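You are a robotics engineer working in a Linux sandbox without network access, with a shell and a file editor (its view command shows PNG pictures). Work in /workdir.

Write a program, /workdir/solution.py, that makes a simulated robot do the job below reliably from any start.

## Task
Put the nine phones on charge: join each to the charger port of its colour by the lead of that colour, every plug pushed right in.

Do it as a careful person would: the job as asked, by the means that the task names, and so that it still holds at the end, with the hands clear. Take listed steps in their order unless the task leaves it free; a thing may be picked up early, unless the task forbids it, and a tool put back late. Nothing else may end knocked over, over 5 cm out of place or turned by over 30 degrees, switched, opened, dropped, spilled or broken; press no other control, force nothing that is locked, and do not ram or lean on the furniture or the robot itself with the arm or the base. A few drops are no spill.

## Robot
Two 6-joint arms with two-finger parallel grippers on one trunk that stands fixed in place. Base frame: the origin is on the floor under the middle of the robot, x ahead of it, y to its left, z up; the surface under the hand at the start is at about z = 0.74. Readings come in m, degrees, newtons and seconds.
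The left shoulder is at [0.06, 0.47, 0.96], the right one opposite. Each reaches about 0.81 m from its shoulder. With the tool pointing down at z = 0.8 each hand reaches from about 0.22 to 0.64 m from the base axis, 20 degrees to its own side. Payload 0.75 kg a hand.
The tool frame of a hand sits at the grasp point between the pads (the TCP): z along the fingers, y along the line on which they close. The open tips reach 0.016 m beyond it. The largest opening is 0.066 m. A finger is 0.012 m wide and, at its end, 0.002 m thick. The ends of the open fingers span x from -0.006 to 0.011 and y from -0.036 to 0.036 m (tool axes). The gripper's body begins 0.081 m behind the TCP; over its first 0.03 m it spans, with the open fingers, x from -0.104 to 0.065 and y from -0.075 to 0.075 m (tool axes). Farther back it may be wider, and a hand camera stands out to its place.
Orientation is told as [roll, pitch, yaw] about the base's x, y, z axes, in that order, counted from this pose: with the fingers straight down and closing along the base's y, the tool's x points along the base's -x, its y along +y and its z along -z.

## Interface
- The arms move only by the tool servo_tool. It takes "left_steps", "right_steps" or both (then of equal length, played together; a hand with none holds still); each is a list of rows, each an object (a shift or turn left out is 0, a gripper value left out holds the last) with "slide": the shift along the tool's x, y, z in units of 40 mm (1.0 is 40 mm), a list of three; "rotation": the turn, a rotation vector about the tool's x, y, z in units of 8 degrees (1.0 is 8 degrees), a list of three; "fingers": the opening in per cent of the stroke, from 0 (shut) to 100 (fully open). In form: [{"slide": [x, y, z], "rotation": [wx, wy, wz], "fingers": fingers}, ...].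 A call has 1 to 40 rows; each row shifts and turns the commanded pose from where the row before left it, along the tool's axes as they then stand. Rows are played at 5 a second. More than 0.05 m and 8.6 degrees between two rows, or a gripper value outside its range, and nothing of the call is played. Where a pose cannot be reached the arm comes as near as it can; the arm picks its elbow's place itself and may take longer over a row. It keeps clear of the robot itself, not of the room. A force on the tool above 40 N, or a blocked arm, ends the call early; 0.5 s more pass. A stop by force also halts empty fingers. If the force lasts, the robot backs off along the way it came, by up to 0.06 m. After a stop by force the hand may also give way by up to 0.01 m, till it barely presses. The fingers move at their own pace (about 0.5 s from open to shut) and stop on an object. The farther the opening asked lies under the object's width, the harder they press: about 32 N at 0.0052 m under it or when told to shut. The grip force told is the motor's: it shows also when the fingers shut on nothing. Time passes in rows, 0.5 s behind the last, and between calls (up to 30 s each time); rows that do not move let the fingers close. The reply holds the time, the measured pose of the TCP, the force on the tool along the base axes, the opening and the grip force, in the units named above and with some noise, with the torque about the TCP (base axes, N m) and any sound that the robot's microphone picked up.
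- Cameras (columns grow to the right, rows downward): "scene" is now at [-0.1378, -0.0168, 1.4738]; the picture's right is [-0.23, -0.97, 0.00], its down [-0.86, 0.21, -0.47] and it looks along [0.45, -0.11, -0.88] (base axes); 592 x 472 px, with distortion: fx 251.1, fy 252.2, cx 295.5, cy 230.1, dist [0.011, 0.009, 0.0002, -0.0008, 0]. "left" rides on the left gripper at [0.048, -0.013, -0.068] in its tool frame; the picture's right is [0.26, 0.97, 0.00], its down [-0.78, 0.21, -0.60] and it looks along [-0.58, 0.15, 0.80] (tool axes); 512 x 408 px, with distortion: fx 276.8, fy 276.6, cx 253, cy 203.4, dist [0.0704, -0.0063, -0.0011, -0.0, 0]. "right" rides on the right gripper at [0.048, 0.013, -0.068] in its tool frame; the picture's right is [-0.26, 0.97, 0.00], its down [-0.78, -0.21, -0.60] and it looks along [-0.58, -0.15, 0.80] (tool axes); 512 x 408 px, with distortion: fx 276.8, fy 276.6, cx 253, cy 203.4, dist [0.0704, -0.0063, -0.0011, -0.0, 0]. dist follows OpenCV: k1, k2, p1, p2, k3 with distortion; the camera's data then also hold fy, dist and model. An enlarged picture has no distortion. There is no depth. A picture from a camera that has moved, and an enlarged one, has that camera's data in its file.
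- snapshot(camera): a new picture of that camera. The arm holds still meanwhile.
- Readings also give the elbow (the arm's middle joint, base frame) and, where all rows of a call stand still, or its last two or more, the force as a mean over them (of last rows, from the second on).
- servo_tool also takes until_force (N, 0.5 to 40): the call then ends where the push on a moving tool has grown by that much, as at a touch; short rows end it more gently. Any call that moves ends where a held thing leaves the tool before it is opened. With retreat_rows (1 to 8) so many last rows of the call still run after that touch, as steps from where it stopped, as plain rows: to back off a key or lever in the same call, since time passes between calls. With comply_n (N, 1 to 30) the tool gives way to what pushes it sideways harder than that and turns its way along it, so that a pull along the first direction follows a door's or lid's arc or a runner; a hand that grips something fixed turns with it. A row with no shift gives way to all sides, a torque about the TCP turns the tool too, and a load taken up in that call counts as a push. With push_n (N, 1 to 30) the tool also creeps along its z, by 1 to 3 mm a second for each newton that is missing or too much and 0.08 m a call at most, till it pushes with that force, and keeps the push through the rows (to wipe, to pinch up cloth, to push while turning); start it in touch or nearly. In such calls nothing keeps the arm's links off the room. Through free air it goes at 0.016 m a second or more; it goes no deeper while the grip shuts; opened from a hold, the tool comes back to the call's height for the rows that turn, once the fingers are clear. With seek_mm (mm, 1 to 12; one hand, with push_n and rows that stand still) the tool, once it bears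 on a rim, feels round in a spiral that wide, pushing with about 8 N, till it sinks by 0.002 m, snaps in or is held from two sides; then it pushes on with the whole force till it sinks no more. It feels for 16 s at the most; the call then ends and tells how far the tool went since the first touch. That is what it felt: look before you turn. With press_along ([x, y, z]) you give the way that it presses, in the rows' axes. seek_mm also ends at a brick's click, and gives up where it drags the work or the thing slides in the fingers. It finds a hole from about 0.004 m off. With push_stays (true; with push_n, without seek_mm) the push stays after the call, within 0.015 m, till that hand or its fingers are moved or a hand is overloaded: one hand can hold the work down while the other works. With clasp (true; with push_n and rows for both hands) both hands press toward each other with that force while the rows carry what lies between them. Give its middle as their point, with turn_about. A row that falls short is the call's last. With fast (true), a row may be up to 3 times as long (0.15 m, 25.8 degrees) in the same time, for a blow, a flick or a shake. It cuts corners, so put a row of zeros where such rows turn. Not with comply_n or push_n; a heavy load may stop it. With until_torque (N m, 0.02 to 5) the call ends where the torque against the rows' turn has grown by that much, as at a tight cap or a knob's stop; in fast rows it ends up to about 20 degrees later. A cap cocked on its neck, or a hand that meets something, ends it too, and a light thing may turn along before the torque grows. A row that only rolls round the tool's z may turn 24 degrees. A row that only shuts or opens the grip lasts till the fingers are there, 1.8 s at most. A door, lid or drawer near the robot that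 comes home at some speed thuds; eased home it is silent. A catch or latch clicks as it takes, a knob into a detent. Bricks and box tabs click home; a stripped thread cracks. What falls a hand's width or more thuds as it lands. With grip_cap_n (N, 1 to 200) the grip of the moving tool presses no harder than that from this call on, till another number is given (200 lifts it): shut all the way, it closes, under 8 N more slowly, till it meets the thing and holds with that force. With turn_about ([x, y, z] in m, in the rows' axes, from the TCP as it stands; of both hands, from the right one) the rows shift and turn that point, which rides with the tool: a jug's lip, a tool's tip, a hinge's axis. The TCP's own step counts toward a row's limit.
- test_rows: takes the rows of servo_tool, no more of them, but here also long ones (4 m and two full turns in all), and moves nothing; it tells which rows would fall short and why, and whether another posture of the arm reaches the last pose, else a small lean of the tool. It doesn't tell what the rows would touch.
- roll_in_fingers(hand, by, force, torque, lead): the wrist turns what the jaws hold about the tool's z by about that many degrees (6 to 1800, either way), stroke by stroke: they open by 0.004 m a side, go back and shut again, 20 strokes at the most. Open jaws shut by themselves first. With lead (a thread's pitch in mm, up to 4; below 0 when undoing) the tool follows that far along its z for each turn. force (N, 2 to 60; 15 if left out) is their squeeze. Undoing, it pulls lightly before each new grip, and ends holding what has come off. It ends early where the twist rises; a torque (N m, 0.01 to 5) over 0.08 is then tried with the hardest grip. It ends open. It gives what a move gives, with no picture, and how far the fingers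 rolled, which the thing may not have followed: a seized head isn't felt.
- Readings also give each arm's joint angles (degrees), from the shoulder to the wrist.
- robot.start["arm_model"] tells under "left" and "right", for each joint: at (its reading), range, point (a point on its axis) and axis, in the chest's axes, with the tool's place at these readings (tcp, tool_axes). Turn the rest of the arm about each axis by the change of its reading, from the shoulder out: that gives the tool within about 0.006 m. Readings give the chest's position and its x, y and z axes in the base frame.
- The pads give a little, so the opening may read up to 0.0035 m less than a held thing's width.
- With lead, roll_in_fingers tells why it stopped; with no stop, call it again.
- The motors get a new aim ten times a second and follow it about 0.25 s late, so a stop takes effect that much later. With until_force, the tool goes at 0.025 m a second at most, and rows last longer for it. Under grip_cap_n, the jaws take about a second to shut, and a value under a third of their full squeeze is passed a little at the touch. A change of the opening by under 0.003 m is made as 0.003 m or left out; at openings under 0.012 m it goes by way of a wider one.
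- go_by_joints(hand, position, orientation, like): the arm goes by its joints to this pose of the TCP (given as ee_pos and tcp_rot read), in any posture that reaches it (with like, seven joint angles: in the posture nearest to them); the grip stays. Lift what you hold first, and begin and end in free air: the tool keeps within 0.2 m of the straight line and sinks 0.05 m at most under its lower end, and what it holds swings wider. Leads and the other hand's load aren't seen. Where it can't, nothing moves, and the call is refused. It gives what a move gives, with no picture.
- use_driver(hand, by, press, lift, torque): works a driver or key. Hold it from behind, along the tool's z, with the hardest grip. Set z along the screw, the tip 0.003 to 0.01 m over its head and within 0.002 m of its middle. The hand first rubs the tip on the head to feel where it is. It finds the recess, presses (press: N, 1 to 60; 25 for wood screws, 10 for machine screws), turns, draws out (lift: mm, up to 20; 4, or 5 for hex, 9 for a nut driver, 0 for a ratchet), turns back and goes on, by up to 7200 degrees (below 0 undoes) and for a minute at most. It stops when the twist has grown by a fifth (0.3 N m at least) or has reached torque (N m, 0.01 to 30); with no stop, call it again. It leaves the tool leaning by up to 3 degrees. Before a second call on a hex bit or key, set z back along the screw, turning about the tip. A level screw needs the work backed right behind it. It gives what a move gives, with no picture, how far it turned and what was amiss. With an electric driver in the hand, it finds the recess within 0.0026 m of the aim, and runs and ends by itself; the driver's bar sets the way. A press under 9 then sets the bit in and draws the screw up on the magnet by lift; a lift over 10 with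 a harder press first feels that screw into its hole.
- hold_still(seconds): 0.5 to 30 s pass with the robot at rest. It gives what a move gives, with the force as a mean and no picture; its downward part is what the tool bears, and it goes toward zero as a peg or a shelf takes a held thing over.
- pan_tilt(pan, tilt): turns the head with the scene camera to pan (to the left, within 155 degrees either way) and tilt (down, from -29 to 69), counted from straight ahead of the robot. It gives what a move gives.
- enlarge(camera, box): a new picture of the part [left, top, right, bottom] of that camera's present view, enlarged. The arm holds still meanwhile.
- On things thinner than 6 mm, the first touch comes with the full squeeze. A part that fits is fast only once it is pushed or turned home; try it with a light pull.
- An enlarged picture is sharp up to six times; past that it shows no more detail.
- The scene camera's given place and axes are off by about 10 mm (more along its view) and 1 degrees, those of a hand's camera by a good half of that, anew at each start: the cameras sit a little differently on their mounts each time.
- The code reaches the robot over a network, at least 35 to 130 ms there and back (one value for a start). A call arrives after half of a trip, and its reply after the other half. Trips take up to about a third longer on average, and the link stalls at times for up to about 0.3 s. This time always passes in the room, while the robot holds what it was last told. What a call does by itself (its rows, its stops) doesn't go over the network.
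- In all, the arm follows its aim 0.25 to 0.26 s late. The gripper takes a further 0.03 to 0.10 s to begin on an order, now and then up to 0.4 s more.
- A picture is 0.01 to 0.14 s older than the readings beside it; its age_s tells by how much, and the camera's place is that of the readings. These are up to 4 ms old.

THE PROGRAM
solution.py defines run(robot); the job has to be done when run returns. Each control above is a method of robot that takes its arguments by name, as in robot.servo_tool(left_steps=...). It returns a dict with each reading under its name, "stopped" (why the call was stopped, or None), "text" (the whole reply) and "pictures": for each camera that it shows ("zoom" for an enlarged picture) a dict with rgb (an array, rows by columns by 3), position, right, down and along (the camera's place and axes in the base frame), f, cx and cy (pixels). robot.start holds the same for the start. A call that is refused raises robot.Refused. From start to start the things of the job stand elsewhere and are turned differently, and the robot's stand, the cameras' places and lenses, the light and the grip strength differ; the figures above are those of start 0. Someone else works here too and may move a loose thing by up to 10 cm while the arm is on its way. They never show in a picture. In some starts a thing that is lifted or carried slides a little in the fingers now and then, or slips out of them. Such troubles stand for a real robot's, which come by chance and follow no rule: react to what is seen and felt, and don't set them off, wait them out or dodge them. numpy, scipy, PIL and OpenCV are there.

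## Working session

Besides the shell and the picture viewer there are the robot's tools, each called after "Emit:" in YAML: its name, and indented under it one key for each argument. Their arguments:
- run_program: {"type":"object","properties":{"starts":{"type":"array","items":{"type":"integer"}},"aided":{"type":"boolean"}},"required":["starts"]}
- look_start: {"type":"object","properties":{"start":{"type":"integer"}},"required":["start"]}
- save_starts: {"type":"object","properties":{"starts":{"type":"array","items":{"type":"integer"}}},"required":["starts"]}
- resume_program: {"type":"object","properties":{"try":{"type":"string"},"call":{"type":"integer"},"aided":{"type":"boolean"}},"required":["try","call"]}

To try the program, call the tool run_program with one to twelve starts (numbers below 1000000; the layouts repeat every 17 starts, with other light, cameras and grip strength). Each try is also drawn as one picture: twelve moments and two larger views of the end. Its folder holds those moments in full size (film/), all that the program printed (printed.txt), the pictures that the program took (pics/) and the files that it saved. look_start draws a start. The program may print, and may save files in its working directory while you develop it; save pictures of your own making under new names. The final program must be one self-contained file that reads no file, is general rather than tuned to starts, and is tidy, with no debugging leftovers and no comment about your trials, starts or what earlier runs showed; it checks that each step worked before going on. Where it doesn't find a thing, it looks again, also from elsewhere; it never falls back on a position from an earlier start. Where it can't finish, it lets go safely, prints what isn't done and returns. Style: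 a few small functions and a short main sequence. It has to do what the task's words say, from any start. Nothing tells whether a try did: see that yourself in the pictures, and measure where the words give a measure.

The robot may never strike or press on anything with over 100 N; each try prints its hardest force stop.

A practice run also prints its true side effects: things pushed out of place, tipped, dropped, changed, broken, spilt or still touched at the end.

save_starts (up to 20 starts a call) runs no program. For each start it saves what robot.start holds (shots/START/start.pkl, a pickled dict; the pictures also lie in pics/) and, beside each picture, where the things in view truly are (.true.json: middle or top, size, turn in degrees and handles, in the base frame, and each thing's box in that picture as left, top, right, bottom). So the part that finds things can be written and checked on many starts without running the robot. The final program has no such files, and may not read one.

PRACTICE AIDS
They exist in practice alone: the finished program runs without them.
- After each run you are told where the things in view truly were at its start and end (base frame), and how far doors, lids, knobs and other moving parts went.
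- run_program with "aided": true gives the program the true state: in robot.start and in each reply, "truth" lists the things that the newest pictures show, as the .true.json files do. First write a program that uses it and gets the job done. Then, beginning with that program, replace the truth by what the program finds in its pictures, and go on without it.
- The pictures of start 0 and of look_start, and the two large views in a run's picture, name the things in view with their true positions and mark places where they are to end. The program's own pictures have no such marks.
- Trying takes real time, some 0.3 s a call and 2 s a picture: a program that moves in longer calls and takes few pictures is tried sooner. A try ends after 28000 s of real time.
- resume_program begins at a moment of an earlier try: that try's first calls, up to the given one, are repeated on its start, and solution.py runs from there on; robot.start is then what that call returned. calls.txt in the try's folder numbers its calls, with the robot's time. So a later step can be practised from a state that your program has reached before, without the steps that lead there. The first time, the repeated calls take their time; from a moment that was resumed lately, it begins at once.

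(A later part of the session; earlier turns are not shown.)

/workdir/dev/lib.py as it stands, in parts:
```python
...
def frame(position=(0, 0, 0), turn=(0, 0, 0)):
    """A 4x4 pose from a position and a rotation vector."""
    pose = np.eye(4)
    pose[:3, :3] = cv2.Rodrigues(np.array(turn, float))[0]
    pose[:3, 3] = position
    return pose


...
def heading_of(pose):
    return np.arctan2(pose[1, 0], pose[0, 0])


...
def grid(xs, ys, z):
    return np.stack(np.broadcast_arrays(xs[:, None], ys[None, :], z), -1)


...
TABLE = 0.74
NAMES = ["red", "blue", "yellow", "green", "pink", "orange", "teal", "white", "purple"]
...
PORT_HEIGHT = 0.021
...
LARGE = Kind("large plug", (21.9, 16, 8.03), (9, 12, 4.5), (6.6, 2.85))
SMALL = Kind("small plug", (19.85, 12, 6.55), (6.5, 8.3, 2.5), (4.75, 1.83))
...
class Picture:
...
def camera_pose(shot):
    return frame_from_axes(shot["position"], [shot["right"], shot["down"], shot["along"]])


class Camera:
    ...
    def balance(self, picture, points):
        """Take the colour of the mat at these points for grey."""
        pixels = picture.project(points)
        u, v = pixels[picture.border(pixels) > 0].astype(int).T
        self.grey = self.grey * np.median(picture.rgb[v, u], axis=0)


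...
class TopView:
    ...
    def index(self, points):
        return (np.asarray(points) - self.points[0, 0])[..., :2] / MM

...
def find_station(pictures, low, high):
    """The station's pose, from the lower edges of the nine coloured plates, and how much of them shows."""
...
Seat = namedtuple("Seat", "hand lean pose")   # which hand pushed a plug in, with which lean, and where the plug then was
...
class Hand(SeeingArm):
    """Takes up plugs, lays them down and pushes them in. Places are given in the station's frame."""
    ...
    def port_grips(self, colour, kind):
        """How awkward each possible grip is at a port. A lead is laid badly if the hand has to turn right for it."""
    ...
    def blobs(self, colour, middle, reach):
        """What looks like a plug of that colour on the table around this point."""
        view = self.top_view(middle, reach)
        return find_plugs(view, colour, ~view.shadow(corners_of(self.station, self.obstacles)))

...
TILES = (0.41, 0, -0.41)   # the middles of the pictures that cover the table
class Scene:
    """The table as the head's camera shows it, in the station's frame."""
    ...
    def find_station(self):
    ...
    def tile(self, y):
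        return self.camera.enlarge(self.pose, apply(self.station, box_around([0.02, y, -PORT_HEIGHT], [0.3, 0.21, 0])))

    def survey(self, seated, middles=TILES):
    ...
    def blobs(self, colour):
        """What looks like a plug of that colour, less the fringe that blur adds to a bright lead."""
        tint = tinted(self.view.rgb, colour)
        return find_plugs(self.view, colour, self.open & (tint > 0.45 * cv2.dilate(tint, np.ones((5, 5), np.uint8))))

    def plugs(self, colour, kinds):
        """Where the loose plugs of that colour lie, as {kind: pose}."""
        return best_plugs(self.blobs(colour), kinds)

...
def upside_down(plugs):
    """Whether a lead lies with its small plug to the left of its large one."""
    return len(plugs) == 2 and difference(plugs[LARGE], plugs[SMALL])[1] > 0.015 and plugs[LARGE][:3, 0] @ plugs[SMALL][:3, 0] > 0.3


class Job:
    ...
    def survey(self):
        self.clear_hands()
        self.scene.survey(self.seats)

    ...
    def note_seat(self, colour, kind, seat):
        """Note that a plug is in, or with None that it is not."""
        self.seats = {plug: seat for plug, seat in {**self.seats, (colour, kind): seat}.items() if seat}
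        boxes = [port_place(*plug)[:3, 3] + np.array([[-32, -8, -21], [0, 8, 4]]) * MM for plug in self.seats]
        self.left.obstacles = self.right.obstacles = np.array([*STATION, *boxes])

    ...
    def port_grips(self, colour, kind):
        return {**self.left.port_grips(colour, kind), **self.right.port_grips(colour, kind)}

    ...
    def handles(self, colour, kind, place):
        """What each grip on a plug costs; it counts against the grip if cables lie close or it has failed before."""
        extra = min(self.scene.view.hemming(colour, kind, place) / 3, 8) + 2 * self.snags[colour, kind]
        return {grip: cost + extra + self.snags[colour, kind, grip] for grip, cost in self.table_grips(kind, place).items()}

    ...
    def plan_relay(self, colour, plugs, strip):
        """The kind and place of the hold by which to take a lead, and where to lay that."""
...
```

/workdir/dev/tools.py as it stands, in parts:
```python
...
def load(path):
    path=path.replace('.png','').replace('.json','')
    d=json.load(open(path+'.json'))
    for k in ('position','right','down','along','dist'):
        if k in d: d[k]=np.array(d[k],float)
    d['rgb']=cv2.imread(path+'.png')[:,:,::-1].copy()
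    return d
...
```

```bash
cd /workdir; cat src/g_scene.py; cd dev; cat ../build.sh; ls ../runs/046_start220/pics | wc -l; cat seq.py
```

```text
# ---------------------------------------------------------------- the view from the head

TILES = (0.41, 0, -0.41)   # the middles of the pictures that cover the table


class Scene:
    """The table as the head's camera shows it, in the station's frame."""

    def __init__(self, robot):
        self.robot = robot

    def find_station(self):
        for pan, tilt in ((0, 50), (0, 58), (12, 50), (-12, 50)):
            self.robot.pan_tilt(pan=pan, tilt=tilt)
            shot = self.robot.snapshot(camera="scene")["pictures"]["scene"]
            self.camera, self.pose = Camera(self.robot, "scene", shot), camera_pose(shot)
            self.station = frame((0.48, 0, TABLE + PORT_HEIGHT))
            self.camera.balance(self.tile(0), grid(np.arange(0.3, 0.42, 0.005), np.arange(-0.2, 0.2, 0.005), TABLE))
            share, self.station = find_station([self.tile(y) for y in TILES], (0.3, -0.5), (0.7, 0.5))
            if share > 0.4:
                return
        raise Trouble("the charger is not in view")

    def tile(self, y):
        return self.camera.enlarge(self.pose, apply(self.station, box_around([0.02, y, -PORT_HEIGHT], [0.3, 0.21, 0])))

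    def survey(self, seated, middles=TILES):
        pictures = [self.tile(y) for y in middles]
        for picture in pictures:
            picture.place(inv(self.station) @ picture.pose)
        self.view = TopView(pictures, (-0.28, -0.62), (0.32, 0.62), 0.004 - PORT_HEIGHT)
        plugs = [apply(port_place(colour, kind), part) for colour, kind in seated for part in (kind.body, kind.sleeve)]
        self.open = ~self.view.shadow(corners_of(np.eye(4), STATION) + plugs)
        self.view.trace_leads(self.open & (self.view.points[..., 0] > -0.22))
        note('survey', rgb=cv2.imencode('.jpg', np.clip(self.view.rgb[::-1, ::-1, ::-1] * 110, 0, 255).astype('u1'))[1]) #DBG

    def blobs(self, colour):
        """What looks like a plug of that colour, less the fringe that blur adds to a bright lead."""
        tint = tinted(self.view.rgb, colour)
        return find_plugs(self.view, colour, self.open & (tint > 0.45 * cv2.dilate(tint, np.ones((5, 5), np.uint8))))

    def plugs(self, colour, kinds):
        """Where the loose plugs of that colour lie, as {kind: pose}."""
        return best_plugs(self.blobs(colour), kinds)

    def cable(self, colour):
        return cable_places(self.view, self.view.leads == colour)

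    def shows_right_of(self, colour, y):
        """Whether a plug of that colour lies on the table to the right of this line."""
        return any(score > 0.35 and pose[1, 3] < y for score, pose in (blob[SMALL] for blob in self.blobs(colour)))

    def patch(self, low, high):
        """The colours of the leads' pixels in a rectangle."""
        (top, left), (bottom, right) = self.view.index([[*low, 0], [*high, 0]]).clip(0).astype(int)
        patch = self.view.leads[top:bottom, left:right]
        return patch[patch >= 0]

    def lying_in(self, strip):
        """The colours of the leads that reach into a strip before the charger, given by its right and left edge."""
        counts = np.bincount(self.patch((-0.22, strip[0]), (0, strip[1])), minlength=9)
        return [colour for colour in range(9) if counts[colour] > 60]

    def crowding(self, colour, x, y):
        """How much other leads are in the way if this one's large plug is laid here: most of all those that are needed before it."""
        plug, lead, around = (self.patch((x - back, y - right), (x + ahead, y + left)) for back, ahead, right, left in
                              ((0.035, 0.012, 0.022, 0.022), (0.145, 0.012, 0.08, 0.015), (0.16, 0.025, 0.095, 0.03)))
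        return min(((plug != colour).sum() + (lead < colour).sum()) / 20, 20) + min((around != colour).sum() / 120, 8)
#!/bin/bash
# ./build.sh final | dev | path/to/experiment.py
cd /workdir
parts=$(ls src/[a-z]_*.py)
if [ "$1" = final ]; then cat $parts | grep -v '#DBG' > solution.py
elif [ "$1" = dev ]; then (cat $parts src/dbg.py; echo 'run = _wrap(run)') > solution.py
else (cat $parts src/dbg.py $1; echo 'run = _wrap(run)') > solution.py; fi
(cat $parts; echo 'def say(*a): pass'; echo 'U = np.array([1e3, 1e3, 1e3, 57.3, 57.3, 57.3])'; echo 'def note(*a, **k): pass') > dev/lib.py
python -m py_compile solution.py
1330
"""seq.py RUN_start first last [head|hand] [cols] [scale]: montage of the program's pictures"""
import sys, glob, json, os, cv2, numpy as np
from tools import montage
d='/workdir/runs/'+sys.argv[1]; a,b=map(int,sys.argv[2:4]); mode=sys.argv[4] if sys.argv[4:] else 'all'
ims=[]
for f in sorted(glob.glob(d+'/pics/*_zoom.json'),key=lambda f:int(os.path.basename(f).split('_')[0])):
    n=int(os.path.basename(f).split('_')[0])
    if not a<=n<=b: continue
    j=json.load(open(f)); head=j['position'][2]>1.3
    if head:
        p=np.array([.48,.05,.76])-j['position']; u=p@j['right']/(p@j['along'])*j['f']+j['cx']
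        if abs(u-296)>150 or mode=='hand': continue
    elif mode=='head': continue
    im=cv2.resize(cv2.imread(f[:-4]+'png'),(512,408)); cv2.putText(im,str(n),(3,26),0,.9,(0,255,255),2); ims.append(im)
print(len(ims)); montage(ims,'/workdir/tmp/a.png',int(sys.argv[5]) if sys.argv[5:] else 5,float(sys.argv[6]) if sys.argv[6:] else .75)
```

```bash
cd /workdir/dev; (time python mock.py 16 -v) 2>&1 | grep -E "relay|seated|real|JOIN white|locate white" | cut -c1-220; grep -n "CABLE\b" ../src/[a-e]_*.py | head; grep -n "BEND" ../src/[a-e]_*.py; grep -n "def cable_places" -A28 ../src/d_vision.py; grep -n "^STATION" -A8 ../src/*.py
```

```text
relay yellow [0.01 0.17] large plug  [-76.52 428.53] -30 -> [-60. 120.] 0
relay yellow [0.01 0.17] large plug  [-60. 120.] 0 -> [ 240. -435.] 0
relay orange [0.01 0.17] large plug  [241.95 314.  ] 0 -> [-60.  90.] 0
relay orange [0.01 0.17] large plug  [-60.  90.] 0 -> [ -60. -480.] 0
relay teal [0.01 0.17] large plug  [  1.48 436.48] 30 -> [-60.  90.] 0
relay teal [0.01 0.17] large plug  [-60.  90.] 0 -> [  90. -480.] 0
locate white {'large plug': (array([-48.  , -76.55]), 24), 'small plug': (array([ -30.93, -114.96]), 24)}
relay white [-0.1   0.06] large plug  [-48.   -76.55] 24 -> [ 240. -435.] 0
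locate white {'large plug': (array([ 240., -435.]), 0), 'small plug': (array([ 215., -505.]), -29)}
=== JOIN white 0.0 0.0
locate white {'large plug': (array([ 240., -435.]), 0), 'small plug': (array([ 215., -505.]), -29)}
=== JOIN white 0.0 0.0
locate white {'small plug': (array([ -65., -245.]), -43)}
relay purple None large plug  [ -92.11 -350.14] -6 -> [ -90. -210.] 0
16 [ 0.44 -0.12] seated 18 relays 8 t 828 cpu 19 room 0 l30/40 l30/40 r10/40 l30/22 r30/40 r30/40 r20/40 r30/40 r10/40 r30/40 r30/40 r30/40 r20/40 r30/40 r30/40 r30/40 r30/40 r30/40
real	0m23.254s
../src/c_model.py:67:CABLE = namedtuple("Cable", "name width height toe leans")("cable", 3.2 * MM, 3.2 * MM, 5 * MM, (-10, 0, 10))
../src/d_vision.py:308:            yield frame(near.mean(0) + (CABLE.height / 2 - 0.004) * Z, np.arctan2(along[1], along[0]) * Z)
../src/c_model.py:12:BEND = np.array([-0.14, -0.021, 0])   # and where, from there, the middle of the cable does
299:def cable_places(view, mask):
300-    """Places on a lead's cable, its middle first; x runs along the cable, and its ends lie toward y."""
301-    points, plugs = view.points[mask], view.points[thick_parts(mask, 10) > 0]
302-    off_middle = [abs(norm(plugs - point, axis=1).min(initial=1) - 0.125) for point in points]
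303-    for point in points[np.argsort(off_middle)[::30]]:
304-        near = points[norm(points - point, axis=1) < 12 * MM]
305-        _, (length, width, *_), (along, *_) = np.linalg.svd(np.vstack([near - near.mean(0), (0, 0, 0)]))
306-        if len(near) > 40 and width < 0.38 * length:
307-            along = along * np.sign(np.cross(along, points.mean(0) - point)[2])
308-            yield frame(near.mean(0) + (CABLE.height / 2 - 0.004) * Z, np.arctan2(along[1], along[0]) * Z)
309-
310-
311-def fit_plug(picture, colour, kind, begins, spread, held=False):
312-    """Fit a plug's body and sleeve, from one pose after the other till it fits well; a held plug hides the far finger.
313-
314-    Left out are the flanks, which mirror what lies beside them, and the edges that the fingers' pads dent."""
315-    covers = picture.fingers[:-1] if held else picture.fingers
316-
317-    def outline(pose):
318-        scale = picture.pixels_per_mm(pose[:3, 3])
319-        parts = []
320-        for part, other in ((kind.body, kind.sleeve), (kind.sleeve, kind.body)):
321-            points, normals = hull_samples(picture, pose, part, 0.6 * scale)
322-            x, y, z = points.T
323-            flank = (z < kind.height / 2 - 2 * MM) & (x > 0.4 * MM - kind.length)
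324-            dented = held & (np.abs(x + 10 * MM) < 7 * MM)
325-            keep = (x > -kind.length - 7.5 * MM) & ~((np.abs(y) > kind.width / 2 - 1.9 * MM) & (flank | dented))
326-            keep &= uncovered(picture, apply(pose, points), covers + [apply(pose, other)], 0.4 * scale)
327-            parts.append((points[keep], normals[keep]))
../src/c_model.py:22:STATION = np.array([[[0, -222, -21], [33, 222, 18]], [[35, -222, -21], [250, 222, 39]], [[78, -178, 39], [250, 178, 78]]]) * MM
../src/c_model.py-23-FOOT = np.array([[[-0.3, -1, 0], [0.195, 1, 0.835]]])
../src/c_model.py-24-# Points on the outside of a half-open gripper with its cameras, in the tool frame.
../src/c_model.py-25-GRIPPER = np.array([[x, y * side, z] for side in (1, -1) for x, y, z in (
../src/c_model.py-26-    *np.linspace((-6, 16, 16), (-25, 36, -45), 7), *np.linspace((4, 16, 16), (22, 36, -45), 7),
../src/c_model.py-27-    *np.linspace((0, 16, 16), (0, 42, -45), 7), (-18, 75, -75), (18, 75, -75), (-18, 50, -75), (18, 50, -75),
../src/c_model.py-28-    (-104, 25, -90), (-55, 25, -90), (65, 25, -68))]) * MM
../src/c_model.py-29-
../src/c_model.py-30-
```

View /workdir/tmp/b.png

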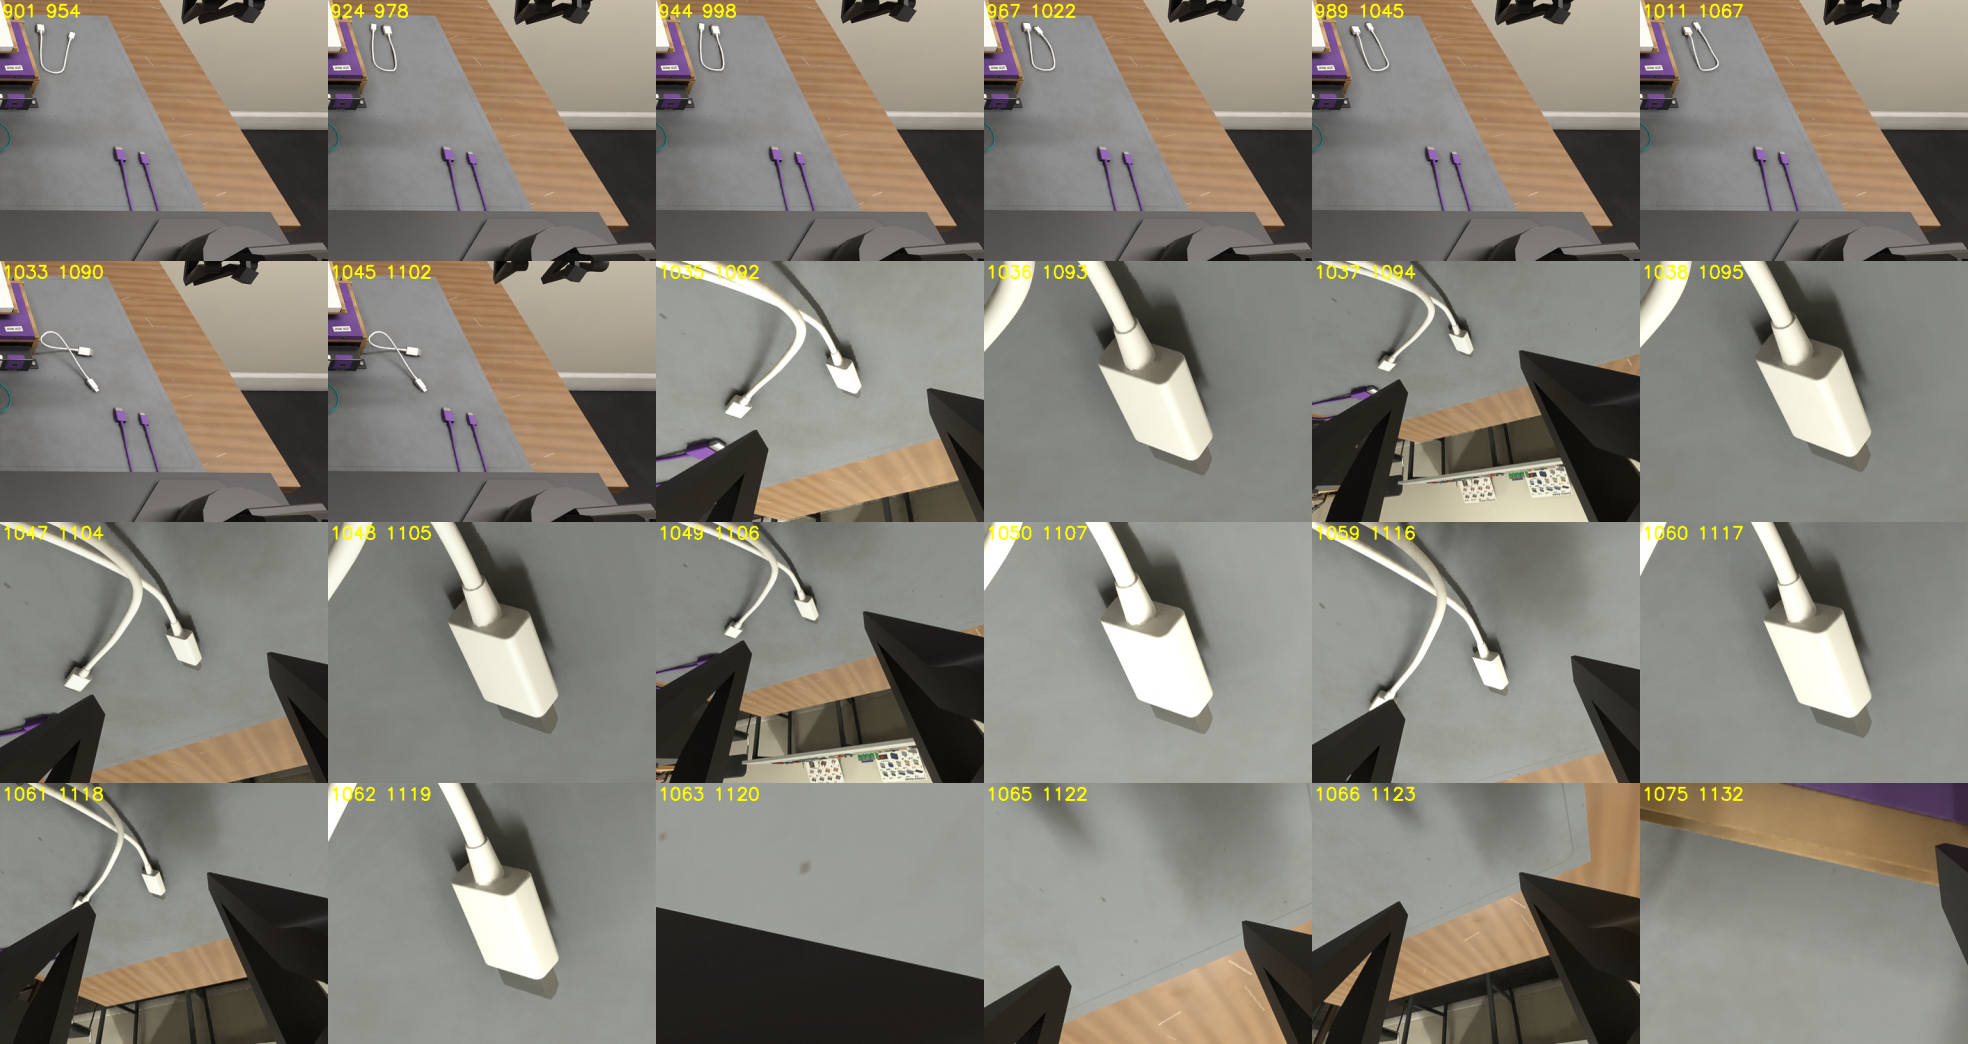

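```bash
cd /workdir/dev; cat > replay220.py <<'EOF'
import sys, pickle, json, glob, os
import lib; from lib import *
from tools import load
np.set_printoptions(precision=2,suppress=True,linewidth=200)
lib.say=print
d='/workdir/runs/046_start220'
fs=sorted(glob.glob(d+'/pics/*_zoom.json'),key=lambda f:int(os.path.basename(f).split('_')[0]))
heads=[]
for f in fs:
    j=json.load(open(f))
    if j['position'][2]>1.3: heads.append(int(os.path.basename(f).split('_')[0]))
L=lambda n: load(f'{d}/pics/{n:03d}_zoom')
start=pickle.load(open('/workdir/shots/16/start.pkl','rb'))
class R: Refused=KeyError
R.start=start
print(heads[:8])
shots=[L(n) for n in heads[1:4]]
c=Camera(None,'scene',shots[1]); c.balance(Picture(L(heads[0]),camera_pose(shots[1]),c.grey),grid(np.arange(.3,.42,.004),np.arange(-.2,.2,.004),TABLE))
S=Scene.__new__(Scene); S.tile=lambda y: Picture(shots[TILES.index(y)],camera_pose(shots[TILES.index(y)]),c.grey)
S.station=find_station([S.tile(y) for y in TILES],(.3,-.5),(.7,.5))[1]; print(S.station[:3,3])
J=Job.__new__(Job); J.left,J.right=J.hands=[Hand(R,x) for x in ('left','right')]
J.seats,J.known,J.snags,J.scene={},{},Counter(),S
for h in J.hands: h.station=frame((.44,-.12,TABLE+PORT_HEIGHT))
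for k in range(7):
    for kind in (LARGE,SMALL): J.note_seat(k,kind,Seat(None,0,None))
W=NAMES.index('white'); wanted=J.port_grips(W,LARGE); print('wanted',{g[1]:round(v,1) for g,v in wanted.items()})
for n in map(int,sys.argv[1:]):
    shots=[L(k) for k in (n-2,n-1,n)]
    S.survey(J.seats); plugs=S.plugs(W,[LARGE,SMALL])
    print(n,{k.name:(p[:2,3]*1e3,round(np.degrees(heading_of(p)))) for k,p in plugs.items()},'upside',upside_down(plugs))
    if LARGE in plugs: print('   handles',{g[1]:round(v,1) for g,v in J.handles(W,LARGE,plugs[LARGE]).items()})
    try: J.plan_relay(W,plugs,None)
    except Trouble as t: print(t)
EOF
time python replay220.py 901 924 944 967 989 1011 1033
```

```text
[8, 9, 10, 11, 53, 54, 55, 56]
[ 0.41 -0.12  0.76]
wanted {10: np.float64(2.0), 20: np.float64(1.0), 25: np.float64(0.6), 30: np.float64(0.2), 35: np.float64(0.5), 40: np.float64(1.0), 45: np.float64(1.5), 50: np.float64(2.0)}
Traceback (most recent call last):
  File "/workdir/dev/replay220.py", line 28, in <module>
    shots=[L(k) for k in (n-2,n-1,n)]
           ~^^^
  File "/workdir/dev/replay220.py", line 12, in <lambda>
    L=lambda n: load(f'{d}/pics/{n:03d}_zoom')
                ~~~~^^^^^^^^^^^^^^^^^^^^^^^^^^
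  File "/workdir/dev/tools.py", line 4, in load
    d=json.load(open(path+'.json'))
                ~~~~^^^^^^^^^^^^^^
FileNotFoundError: [Errno 2] No such file or directory: '/workdir/runs/046_start220/pics/899_zoom.json'

real	0m1.136s
user	0m1.005s
sys	0m0.110s
```

```bash
cd /workdir/dev; time python replay220.py 954 978 998 1022 1045 1067 1090 2>&1 | tail -30
```

```text
[8, 9, 10, 11, 53, 54, 55, 56]
[ 0.41 -0.12  0.76]
wanted {10: np.float64(2.0), 20: np.float64(1.0), 25: np.float64(0.6), 30: np.float64(0.2), 35: np.float64(0.5), 40: np.float64(1.0), 45: np.float64(1.5), 50: np.float64(2.0)}
954 {'large plug': (array([-261.72, -585.71]), -78), 'small plug': (array([ 240.87, -276.04]), -6)} upside True
   handles {}
relay white None cable FLIP [ 102.58 -263.05] 58 -> [ 100. -306.] -90
978 {'large plug': (array([-261.72, -585.71]), -78), 'small plug': (array([ 233.87, -318.04]), -6)} upside True
   handles {}
relay white None cable FLIP [ 106.06 -281.16] -104 -> [ 100. -306.] 90
998 {'large plug': (array([-266.38, -564.59]), 108), 'small plug': (array([ 233.87, -318.04]), -6)} upside False
   handles {}
relay white None cable  [ 107.03 -281.65] -101 -> [ 100. -306.] -90
1022 {'large plug': (array([-261.86, -587.89]), -84), 'small plug': (array([ 245.93, -282.  ]), 0)} upside False
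   handles {}
relay white None cable  [ 107.02 -284.66] -101 -> [ 100. -306.] -90
1045 {'large plug': (array([-261.72, -585.71]), -78), 'small plug': (array([ 232.87, -280.96]), 6)} upside False
   handles {}
relay white None cable  [ 106.01 -300.89] -80 -> [ 100. -306.] -90
1067 {'large plug': (array([-260.72, -586.71]), -78), 'small plug': (array([ 230.87, -288.96]), 6)} upside False
   handles {}
relay white None cable  [ 106.45 -298.46] -92 -> [ 100. -306.] -90
1090 {'large plug': (array([  48.72, -333.71]), -102), 'small plug': (array([-261.96, -584.87]), -84)} upside False
   handles {-20: np.float64(2.4), -10: np.float64(1.9), 0: np.float64(1.4), 10: np.float64(0.9), 20: np.float64(0.7), 25: np.float64(0.8)}
relay white None large plug  [  48.72 -333.71] -102 -> [ 240. -285.] 0
real	0m19.764s
user	0m20.715s
sys	0m0.153s
```

```bash
cd /workdir/dev; sed -n '/^class TopView/,/^def cable_places/p' ../src/d_vision.py; cat >> replay220.py <<'EOF'
    for b in S.blobs(W): print('      blob',{k.name:(round(v[0],2),v[1][:2,3]*1e3,round(np.degrees(heading_of(v[1])))) for k,v in b.items()})
    im=np.clip(S.view.rgb[::-1,::-1,::-1]*110,0,255).astype('u1'); cv2.imwrite('/workdir/tmp/a.png',im)
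EOF
python replay220.py 954 998 1045 | tail -22
```

```text
class TopView:
    """Pictures laid on a level plane at one pixel a millimetre, each pixel named by its colour."""

    def __init__(self, pictures, low, high, z):
        self.points = grid(np.arange(low[0], high[0], MM), np.arange(low[1], high[1], MM), z)
        self.eye = pictures[0].eye
        self.rgb = np.zeros(self.points.shape, np.float32)
        depth = np.zeros(self.points.shape[:2])
        for picture in pictures:
            pixels = picture.project(self.points)
            smooth = cv2.GaussianBlur(picture.rgb, (0, 0), 0.4 * max(1, picture.pixels_per_mm(self.points.mean((0, 1)))))
            better = picture.border(pixels) > depth
            self.rgb[better], depth[better] = resample(smooth, pixels)[better], picture.border(pixels)[better]
        self.seen = depth > 0
        self.labels = name_colours(self.rgb)

    def index(self, points):
        return (np.asarray(points) - self.points[0, 0])[..., :2] / MM

    def shadow(self, bodies):
        """What these convex bodies hide."""
        mask = np.zeros(self.labels.shape, np.uint8)
        for body in bodies:
            rays = body - self.eye
            flat = self.eye + rays * (self.points[0, 0, 2] - self.eye[2]) / np.minimum(rays[:, 2:], -MM)
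            cv2.fillConvexPoly(mask, cv2.convexHull(self.index(flat)[:, ::-1].round().astype(np.int32)), 1)
        return mask > 0

    def trace_leads(self, allowed):
        """Keep, as `leads`, the labels of the leads' colours without specks and fringes."""
        self.leads = np.full(self.labels.shape, -1)
        for colour in range(9):
            mask = cv2.morphologyEx(((self.labels == colour) & allowed).astype(np.uint8), cv2.MORPH_OPEN, np.ones((2, 2), np.uint8))
            _, parts, stats, _ = cv2.connectedComponentsWithStats(mask)
            self.leads[(parts > 0) & (stats[parts, 4] > 80)] = colour

    def hemming(self, colour, kind, plug):
        """How many pixels of other leads lie where the fingers would come down beside this plug or cable."""
        sides = grid(kind.toe + np.arange(-16, 4) * MM, np.outer((1, -1), kind.width / 2 + np.arange(9) * MM).ravel(), 0)
        index = self.index(apply(plug, sides)).round().astype(int).clip(0, np.array(self.leads.shape) - 1)
        found = self.leads[index[..., 0], index[..., 1]]
        return ((found >= 0) & (found != colour)).sum()


# ---------------------------------------------------------------- fitting outlines

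def hull_samples(picture, pose, corners, spacing):
    """Points along the outline of a convex body, with their outward normals in the picture."""
    pixels = picture.project(apply(pose, corners))
    ring = cv2.convexHull(pixels.astype(np.float32), returnPoints=False)[:, 0]
    return line_samples(picture, pose, corners[np.r_[ring, ring[0]]], pixels.mean(0), spacing)


def line_samples(picture, pose, corners, inside, spacing):
    pixels = picture.project(apply(pose, corners))
    edges = np.diff(pixels, axis=0)
    lengths = norm(edges, axis=1) + 1e-9
    normals = edges[:, ::-1] * [1, -1] / lengths[:, None]
    normals *= np.sign(((pixels[:-1] - inside) * normals).sum(1))[:, None]
    ends = np.cumsum(lengths)
    stations = np.arange(spacing / 2, ends[-1], spacing)
    edge = np.searchsorted(ends, stations)
    back = ((ends[edge] - stations) / lengths[edge])[:, None]
    return corners[edge] * back + corners[edge + 1] * (1 - back), normals[edge]


def gaps(picture, points, covers):
    """By how many pixels each point lies clear of the convex covers."""
    hulls = [cv2.convexHull(picture.project(cover).astype(np.float32)) for cover in covers]
    return np.array([min([-cv2.pointPolygonTest(hull, pixel, True) for hull in hulls], default=np.inf)
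                     for pixel in picture.project(points).tolist()])


def uncovered(picture, points, covers, clearance):
    return (picture.border(picture.project(points)) > 3) & (gaps(picture, points, covers) > clearance)


def find_edges(image, pixels, normals, reach):
    """Along each normal, where a grey image falls most steeply or a coloured one changes most, and by how much."""
    steps = np.linspace(-reach, reach, 21)
    lines = pixels[:, None] + steps[:, None] * normals[:, None]
    sideways = normals[:, None, ::-1] * [1.5, -1.5]
    smooth = cv2.GaussianBlur(image, (0, 0), max(0.8, reach / 10))
    slope = np.gradient(sum(resample(smooth, lines + k * sideways) for k in (-1, 0, 1)), axis=1)
    fall = norm(slope, axis=2) if image.ndim == 3 else np.maximum(-slope, 0)
    peak = (fall * np.exp(-(steps / reach) ** 2)).argmax(1)
    top = fall[np.arange(len(fall)), peak]
    weight = np.maximum(fall - top[:, None] / 2, 1e-9) * (np.abs(np.arange(21) - peak[:, None]) <= 4)
    return weight @ steps / weight.sum(1), top


def fit_outline(picture, image, outline, expected, spread, reaches):
    """Move a pose till its outline lies on the image's edges; returns it with the share of the outline that does.

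    `spread` tells how far, along its own axes, the pose may lie from the expected one; `reaches` are in mm."""
    pose, share = expected, 0.0
    for reach in reaches:
        points, normals = outline(pose)
        if len(points) < 8:
            return pose, 0.0
        scale = picture.pixels_per_mm(apply(pose, points.mean(0)))
        reach = max(reach * scale, 3)
        pixels = picture.project(apply(pose, points))
        offsets, strength = find_edges(image, pixels, normals, reach)
        trust = np.minimum(1, strength / (np.percentile(strength, 70) / 2 + 1e-9)) ** 2
        jacobian = np.array([((picture.project(apply(pose @ frame(e[:3], e[3:]), points)) - pixels) * normals).sum(1)
                             for e in 1e-5 * np.eye(6)]).T / 1e-5
        drift, step, noise = difference(expected, pose), np.zeros(6), max(0.7, reach / 8)
        for tolerance in (6, 3, 1.5, 1, 1):
            weight = trust / (1 + ((jacobian @ step - offsets) / (tolerance * noise)) ** 2) ** 2 / (3 * noise) ** 2
            step = np.linalg.solve(jacobian.T @ (jacobian * weight[:, None]) + np.diag(1 / spread ** 2),
                                   jacobian.T @ (weight * offsets) - drift / spread ** 2)
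        pose = pose @ frame(step[:3], step[3:])
        share = np.mean((np.abs(jacobian @ step - offsets) < max(0.7, 0.07 * scale)) & (trust > 0.1))
    note('fit', pic=picture.call, px=picture.project(apply(pose, points)), found=pixels + offsets[:, None] * normals, share=share) #DBG
    return pose, share


def spread_of(millimetres, degrees):
    return np.r_[np.broadcast_to(millimetres, 3) * MM, rad(np.broadcast_to(degrees, 3))]


# ---------------------------------------------------------------- fingers

def finger_corners(width, side, corners=FINGER):
    return (corners + width / 2 * Y) * [1, side, 1]


def finger_covers(tool, width, near):
    """Convex bodies that hide what the finger on the camera's side, its knuckle and the other finger hide."""
    finger = np.r_[FINGER, SHANK]
    return [apply(tool, finger_corners(width, side, part)) for side, part in ((near, finger), (near, KNUCKLE), (-near, finger))]


def finger_outline(picture, tool):
    parts = []
    for side in (1, -1):
        corners = finger_corners(picture.width, side)
        parts.append(line_samples(picture, tool, corners, picture.project(apply(tool, corners)).mean(0), 5))
    points, normals = map(np.vstack, zip(*parts))
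    keep = uncovered(picture, apply(tool, points), [], 0)
    return points[keep], normals[keep]


def fit_fingers(pictures):
    """The tool's pose as pictures of two openings, placed in its frame, show it, and the share of the outline seen."""
    eye, axes = pictures[0].eye, pictures[0].pose[:3, :3]
    across = np.arange(-14, 14, 0.5) * MM
    shifts = grid(across, across, 0).reshape(-1, 3) @ axes.T + np.arange(-30, 31, 2)[:, None, None] * MM * eye / norm(eye)
    images, score = [-np.log(picture.rgb.max(2) + 0.2) for picture in pictures], 0
    for picture, image in zip(pictures, images):
        scale, (points, normals) = picture.pixels_per_mm(0), finger_outline(picture, frame())
        slope = np.dstack(np.gradient(cv2.GaussianBlur(image, (0, 0), 0.35 * scale))[::-1]) * scale
        falls = [-(resample(slope, picture.project(points + layer[:, None])) * normals).sum(2) for layer in shifts]
        score = score + np.clip(np.array(falls) / 0.25, -0.5, 1).mean(2)
    tool = frame(shifts[np.unravel_index(score.argmax(), score.shape)])
    fits = [fit_outline(picture, image, partial(finger_outline, picture), tool, spread_of(10, 0.4), (1, 0.7, 0.5))
            for picture, image in zip(pictures, images)]
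    say('   fingers', round(score.max() / len(fits), 2), tool[:3, 3] * 1e3, [(round(s, 2), p[:3, 3] * 1e3) for p, s in fits]) #DBG
    return between(fits[0][0], fits[-1][0], 0.3), score.max() / len(pictures)


# ---------------------------------------------------------------- plugs

def plug_template(kind, heading, sight):
    """What a plug that lies this way covers in a top view."""
    mask = np.zeros((64, 64), np.uint8)
    cable = kind.sleeve * [1, 0.7, 0.7] - 5 * MM * X
    for part in (kind.body, kind.sleeve, cable):
        points = apply(frame(turn=heading * Z), part - kind.middle)
        flat = points[:, :2] - points[:, 2:] * sight[:2] / sight[2]
        hull = cv2.convexHull(np.round((flat[:, ::-1] / MM + 32) * 8).astype(np.int32))
        cv2.fillConvexPoly(mask, hull, 1, cv2.LINE_8, 3)
    return cv2.erode(mask, np.ones((2, 2), np.uint8)).astype(np.float32)


def corners_of(station, boxes):
    return [apply(station, box_around((low + high) / 2, (high - low) / 2)) for low, high in boxes]


def thick_parts(mask, size):
    return cv2.morphologyEx(mask.astype(np.uint8), cv2.MORPH_OPEN, cv2.getStructuringElement(cv2.MORPH_ELLIPSE, (size, size)))


def find_plugs(view, colour, allowed):
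    """Each blob of that colour, as {kind: (score, pose)}."""
    mask = (view.labels == colour) & allowed
    _, _, stats, centres = cv2.connectedComponentsWithStats(thick_parts(mask, 7))
    padded, blobs = np.pad(mask, 40).astype(np.float32), []
    for area, (column, row) in zip(stats[1:, 4], centres[1:].round().astype(int)):
        if not 60 < area < 1100:
            continue
        patch, sight, blob = padded[row:row + 80, column:column + 80], view.points[row, column] - view.eye, {}
        for kind in (LARGE, SMALL):
            blob[kind] = 0, None
            for heading in rad(np.arange(-180, 180, 6)):
                template = plug_template(kind, heading, sight)
                hits = cv2.matchTemplate(patch, template, cv2.TM_CCORR)
                near = cv2.matchTemplate(patch, cv2.dilate(template, np.ones((7, 7), np.uint8)), cv2.TM_CCORR)
                _, score, _, (dc, dr) = cv2.minMaxLoc(hits / (template.sum() + near - hits))
                if score > blob[kind][0]:
                    middle = view.points[row, column] + np.array([dr - 8, dc - 8, 0]) * MM
                    blob[kind] = score, frame(middle, heading * Z) @ frame(-kind.middle)
        blobs.append(blob)
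    return blobs


def best_plugs(blobs, kinds):
    """The blobs that best pass for plugs of these kinds, as {kind: pose}."""
    options = [{kind: blob[kind] for kind, blob in ((LARGE, a), (SMALL, b)) if blob and kind in kinds and blob[kind][0] > 0.55}
               for a in blobs + [None] for b in blobs + [None] if a is None or a is not b]
    best = max(options, key=lambda option: sum(score for score, _ in option.values()))
    return {kind: frame((0, 0, kind.height / 2 - 0.004)) @ pose for kind, (_, pose) in best.items()}


def cable_places(view, mask):
[8, 9, 10, 11, 53, 54, 55, 56]
[ 0.41 -0.12  0.76]
wanted {10: np.float64(2.0), 20: np.float64(1.0), 25: np.float64(0.6), 30: np.float64(0.2), 35: np.float64(0.5), 40: np.float64(1.0), 45: np.float64(1.5), 50: np.float64(2.0)}
954 {'large plug': (array([-261.72, -585.71]), -78), 'small plug': (array([ 240.87, -276.04]), -6)} upside True
   handles {}
relay white None cable FLIP [ 102.58 -263.05] 58 -> [ 100. -306.] -90
      blob {'large plug': (0.65, array([-261.72, -585.71]), -78), 'small plug': (0.69, array([-260.94, -584.71]), -78)}
      blob {'large plug': (0.51, array([ 212.48, -344.47]), -30), 'small plug': (0.7, array([ 213.6 , -342.96]), -30)}
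      blob {'large plug': (0.62, array([ 237.71, -277.28]), -12), 'small plug': (0.73, array([ 240.87, -276.04]), -6)}
998 {'large plug': (array([-266.38, -564.59]), 108), 'small plug': (array([ 233.87, -318.04]), -6)} upside False
   handles {}
relay white None cable  [ 107.03 -281.65] -101 -> [ 100. -306.] -90
      blob {'large plug': (0.63, array([-266.38, -564.59]), 108), 'small plug': (0.69, array([-261.96, -584.87]), -84)}
      blob {'large plug': (0.68, array([ 232.89, -318.14]), -6), 'small plug': (0.84, array([ 233.87, -318.04]), -6)}
      blob {'large plug': (0.5, array([ 240.41, -290.38]), -18), 'small plug': (0.69, array([ 241.44, -290.07]), -18)}
1045 {'large plug': (array([-261.72, -585.71]), -78), 'small plug': (array([ 232.87, -280.96]), 6)} upside False
   handles {}
relay white None cable  [ 106.01 -300.89] -80 -> [ 100. -306.] -90
      blob {'large plug': (0.66, array([-261.72, -585.71]), -78), 'small plug': (0.68, array([-260.94, -584.71]), -78)}
      blob {'large plug': (0.6, array([ 232.95, -282.  ]), 0), 'small plug': (0.77, array([ 232.87, -280.96]), 6)}
      blob {'large plug': (0.45, array([ 242.71, -312.72]), 12), 'small plug': (0.63, array([ 243.87, -314.96]), 6)}
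```

View /workdir/tmp/a.png

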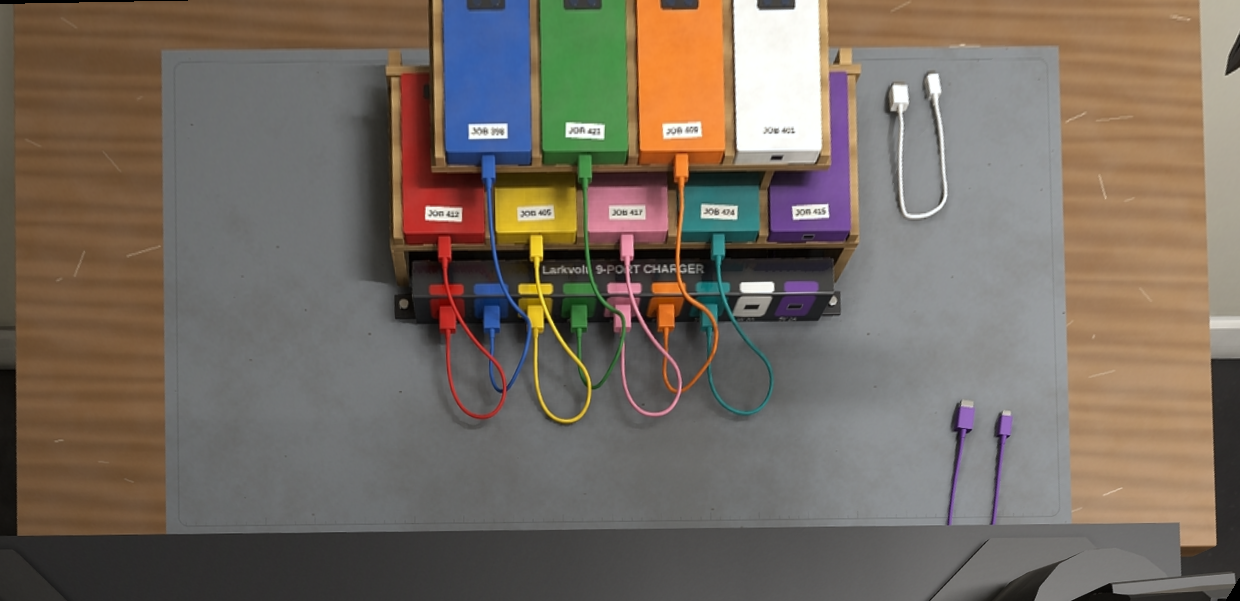

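```bash
cd /workdir/dev; cat ed.py; sed -n 1,30p ../src/c_model.py; cp lib.py lib_old.py
```

```text
def sub(path, old, new, count=1):
    path='/workdir/src/'+path
    s=open(path).read(); assert old in s, (path, old); open(path,'w').write(s.replace(old,new,count))
def cut(path, a, b, new):
    path='/workdir/src/'+path
    s=open(path).read(); i=s.index(a); j=s.index(b,i) if b else len(s); open(path,'w').write(s[:i]+new+s[j:])

# ---------------------------------------------------------------- the things

TABLE = 0.74
NAMES = ["red", "blue", "yellow", "green", "pink", "orange", "teal", "white", "purple"]
WHITE, WOOD = NAMES.index("white"), len(NAMES)
# Colours in units of the grey mat: the nine leads, then the wood.
TINTS = np.array([[1.66, 0.4, 0.33], [0.55, 0.9, 1.6], [2.04, 1.71, 0.3], [0.67, 1.3, 0.67], [2.1, 1.35, 1.55],
                  [2.0, 1.02, 0.3], [0.37, 1.12, 1.11], [2.2, 2.2, 2.15], [1.08, 0.7, 1.39], [1.35, 1.08, 0.81]])
PITCH = 0.043
SPAN = 0.045   # how far to the right of the large plug the small one comes to lie
BEND = np.array([-0.14, -0.021, 0])   # and where, from there, the middle of the cable does
PORT_HEIGHT = 0.021
PLATE = 0.013   # how far a charger port's coloured plate reaches below it
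SHELVES = np.array([[0.041, 0, 0.034], [0.0815, 0, 0.0715]])   # from a charger port to the phone above it
# Outline of a fingertip in the tool frame, with y counted outward from the opening.
FINGER = np.array([[-17, 3.1, -14], [-6, 0, 16], [3.8, 0, 16.3], [3.8, 1.55, 16.3], [6.5, 9, 1]]) * MM
# More corners of a finger, farther up, and those of its knuckle.
SHANK = np.array([[-25, 5, -40], [-15, 35, -40], [13, 26, -30], [13.5, 5.8, -45]]) * MM
KNUCKLE = np.array([[x, y, z] for x, z in ((0, -45), (21, -45), (22, -54)) for y in (6, 20)]) * MM
# The charger and the two shelves in the station's frame, and the robot's foot in the base frame, as boxes.
STATION = np.array([[[0, -222, -21], [33, 222, 18]], [[35, -222, -21], [250, 222, 39]], [[78, -178, 39], [250, 178, 78]]]) * MM
FOOT = np.array([[[-0.3, -1, 0], [0.195, 1, 0.835]]])
# Points on the outside of a half-open gripper with its cameras, in the tool frame.
GRIPPER = np.array([[x, y * side, z] for side in (1, -1) for x, y, z in (
    *np.linspace((-6, 16, 16), (-25, 36, -45), 7), *np.linspace((4, 16, 16), (22, 36, -45), 7),
    *np.linspace((0, 16, 16), (0, 42, -45), 7), (-18, 75, -75), (18, 75, -75), (-18, 50, -75), (18, 50, -75),
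    (-104, 25, -90), (-55, 25, -90), (65, 25, -68))]) * MM
```

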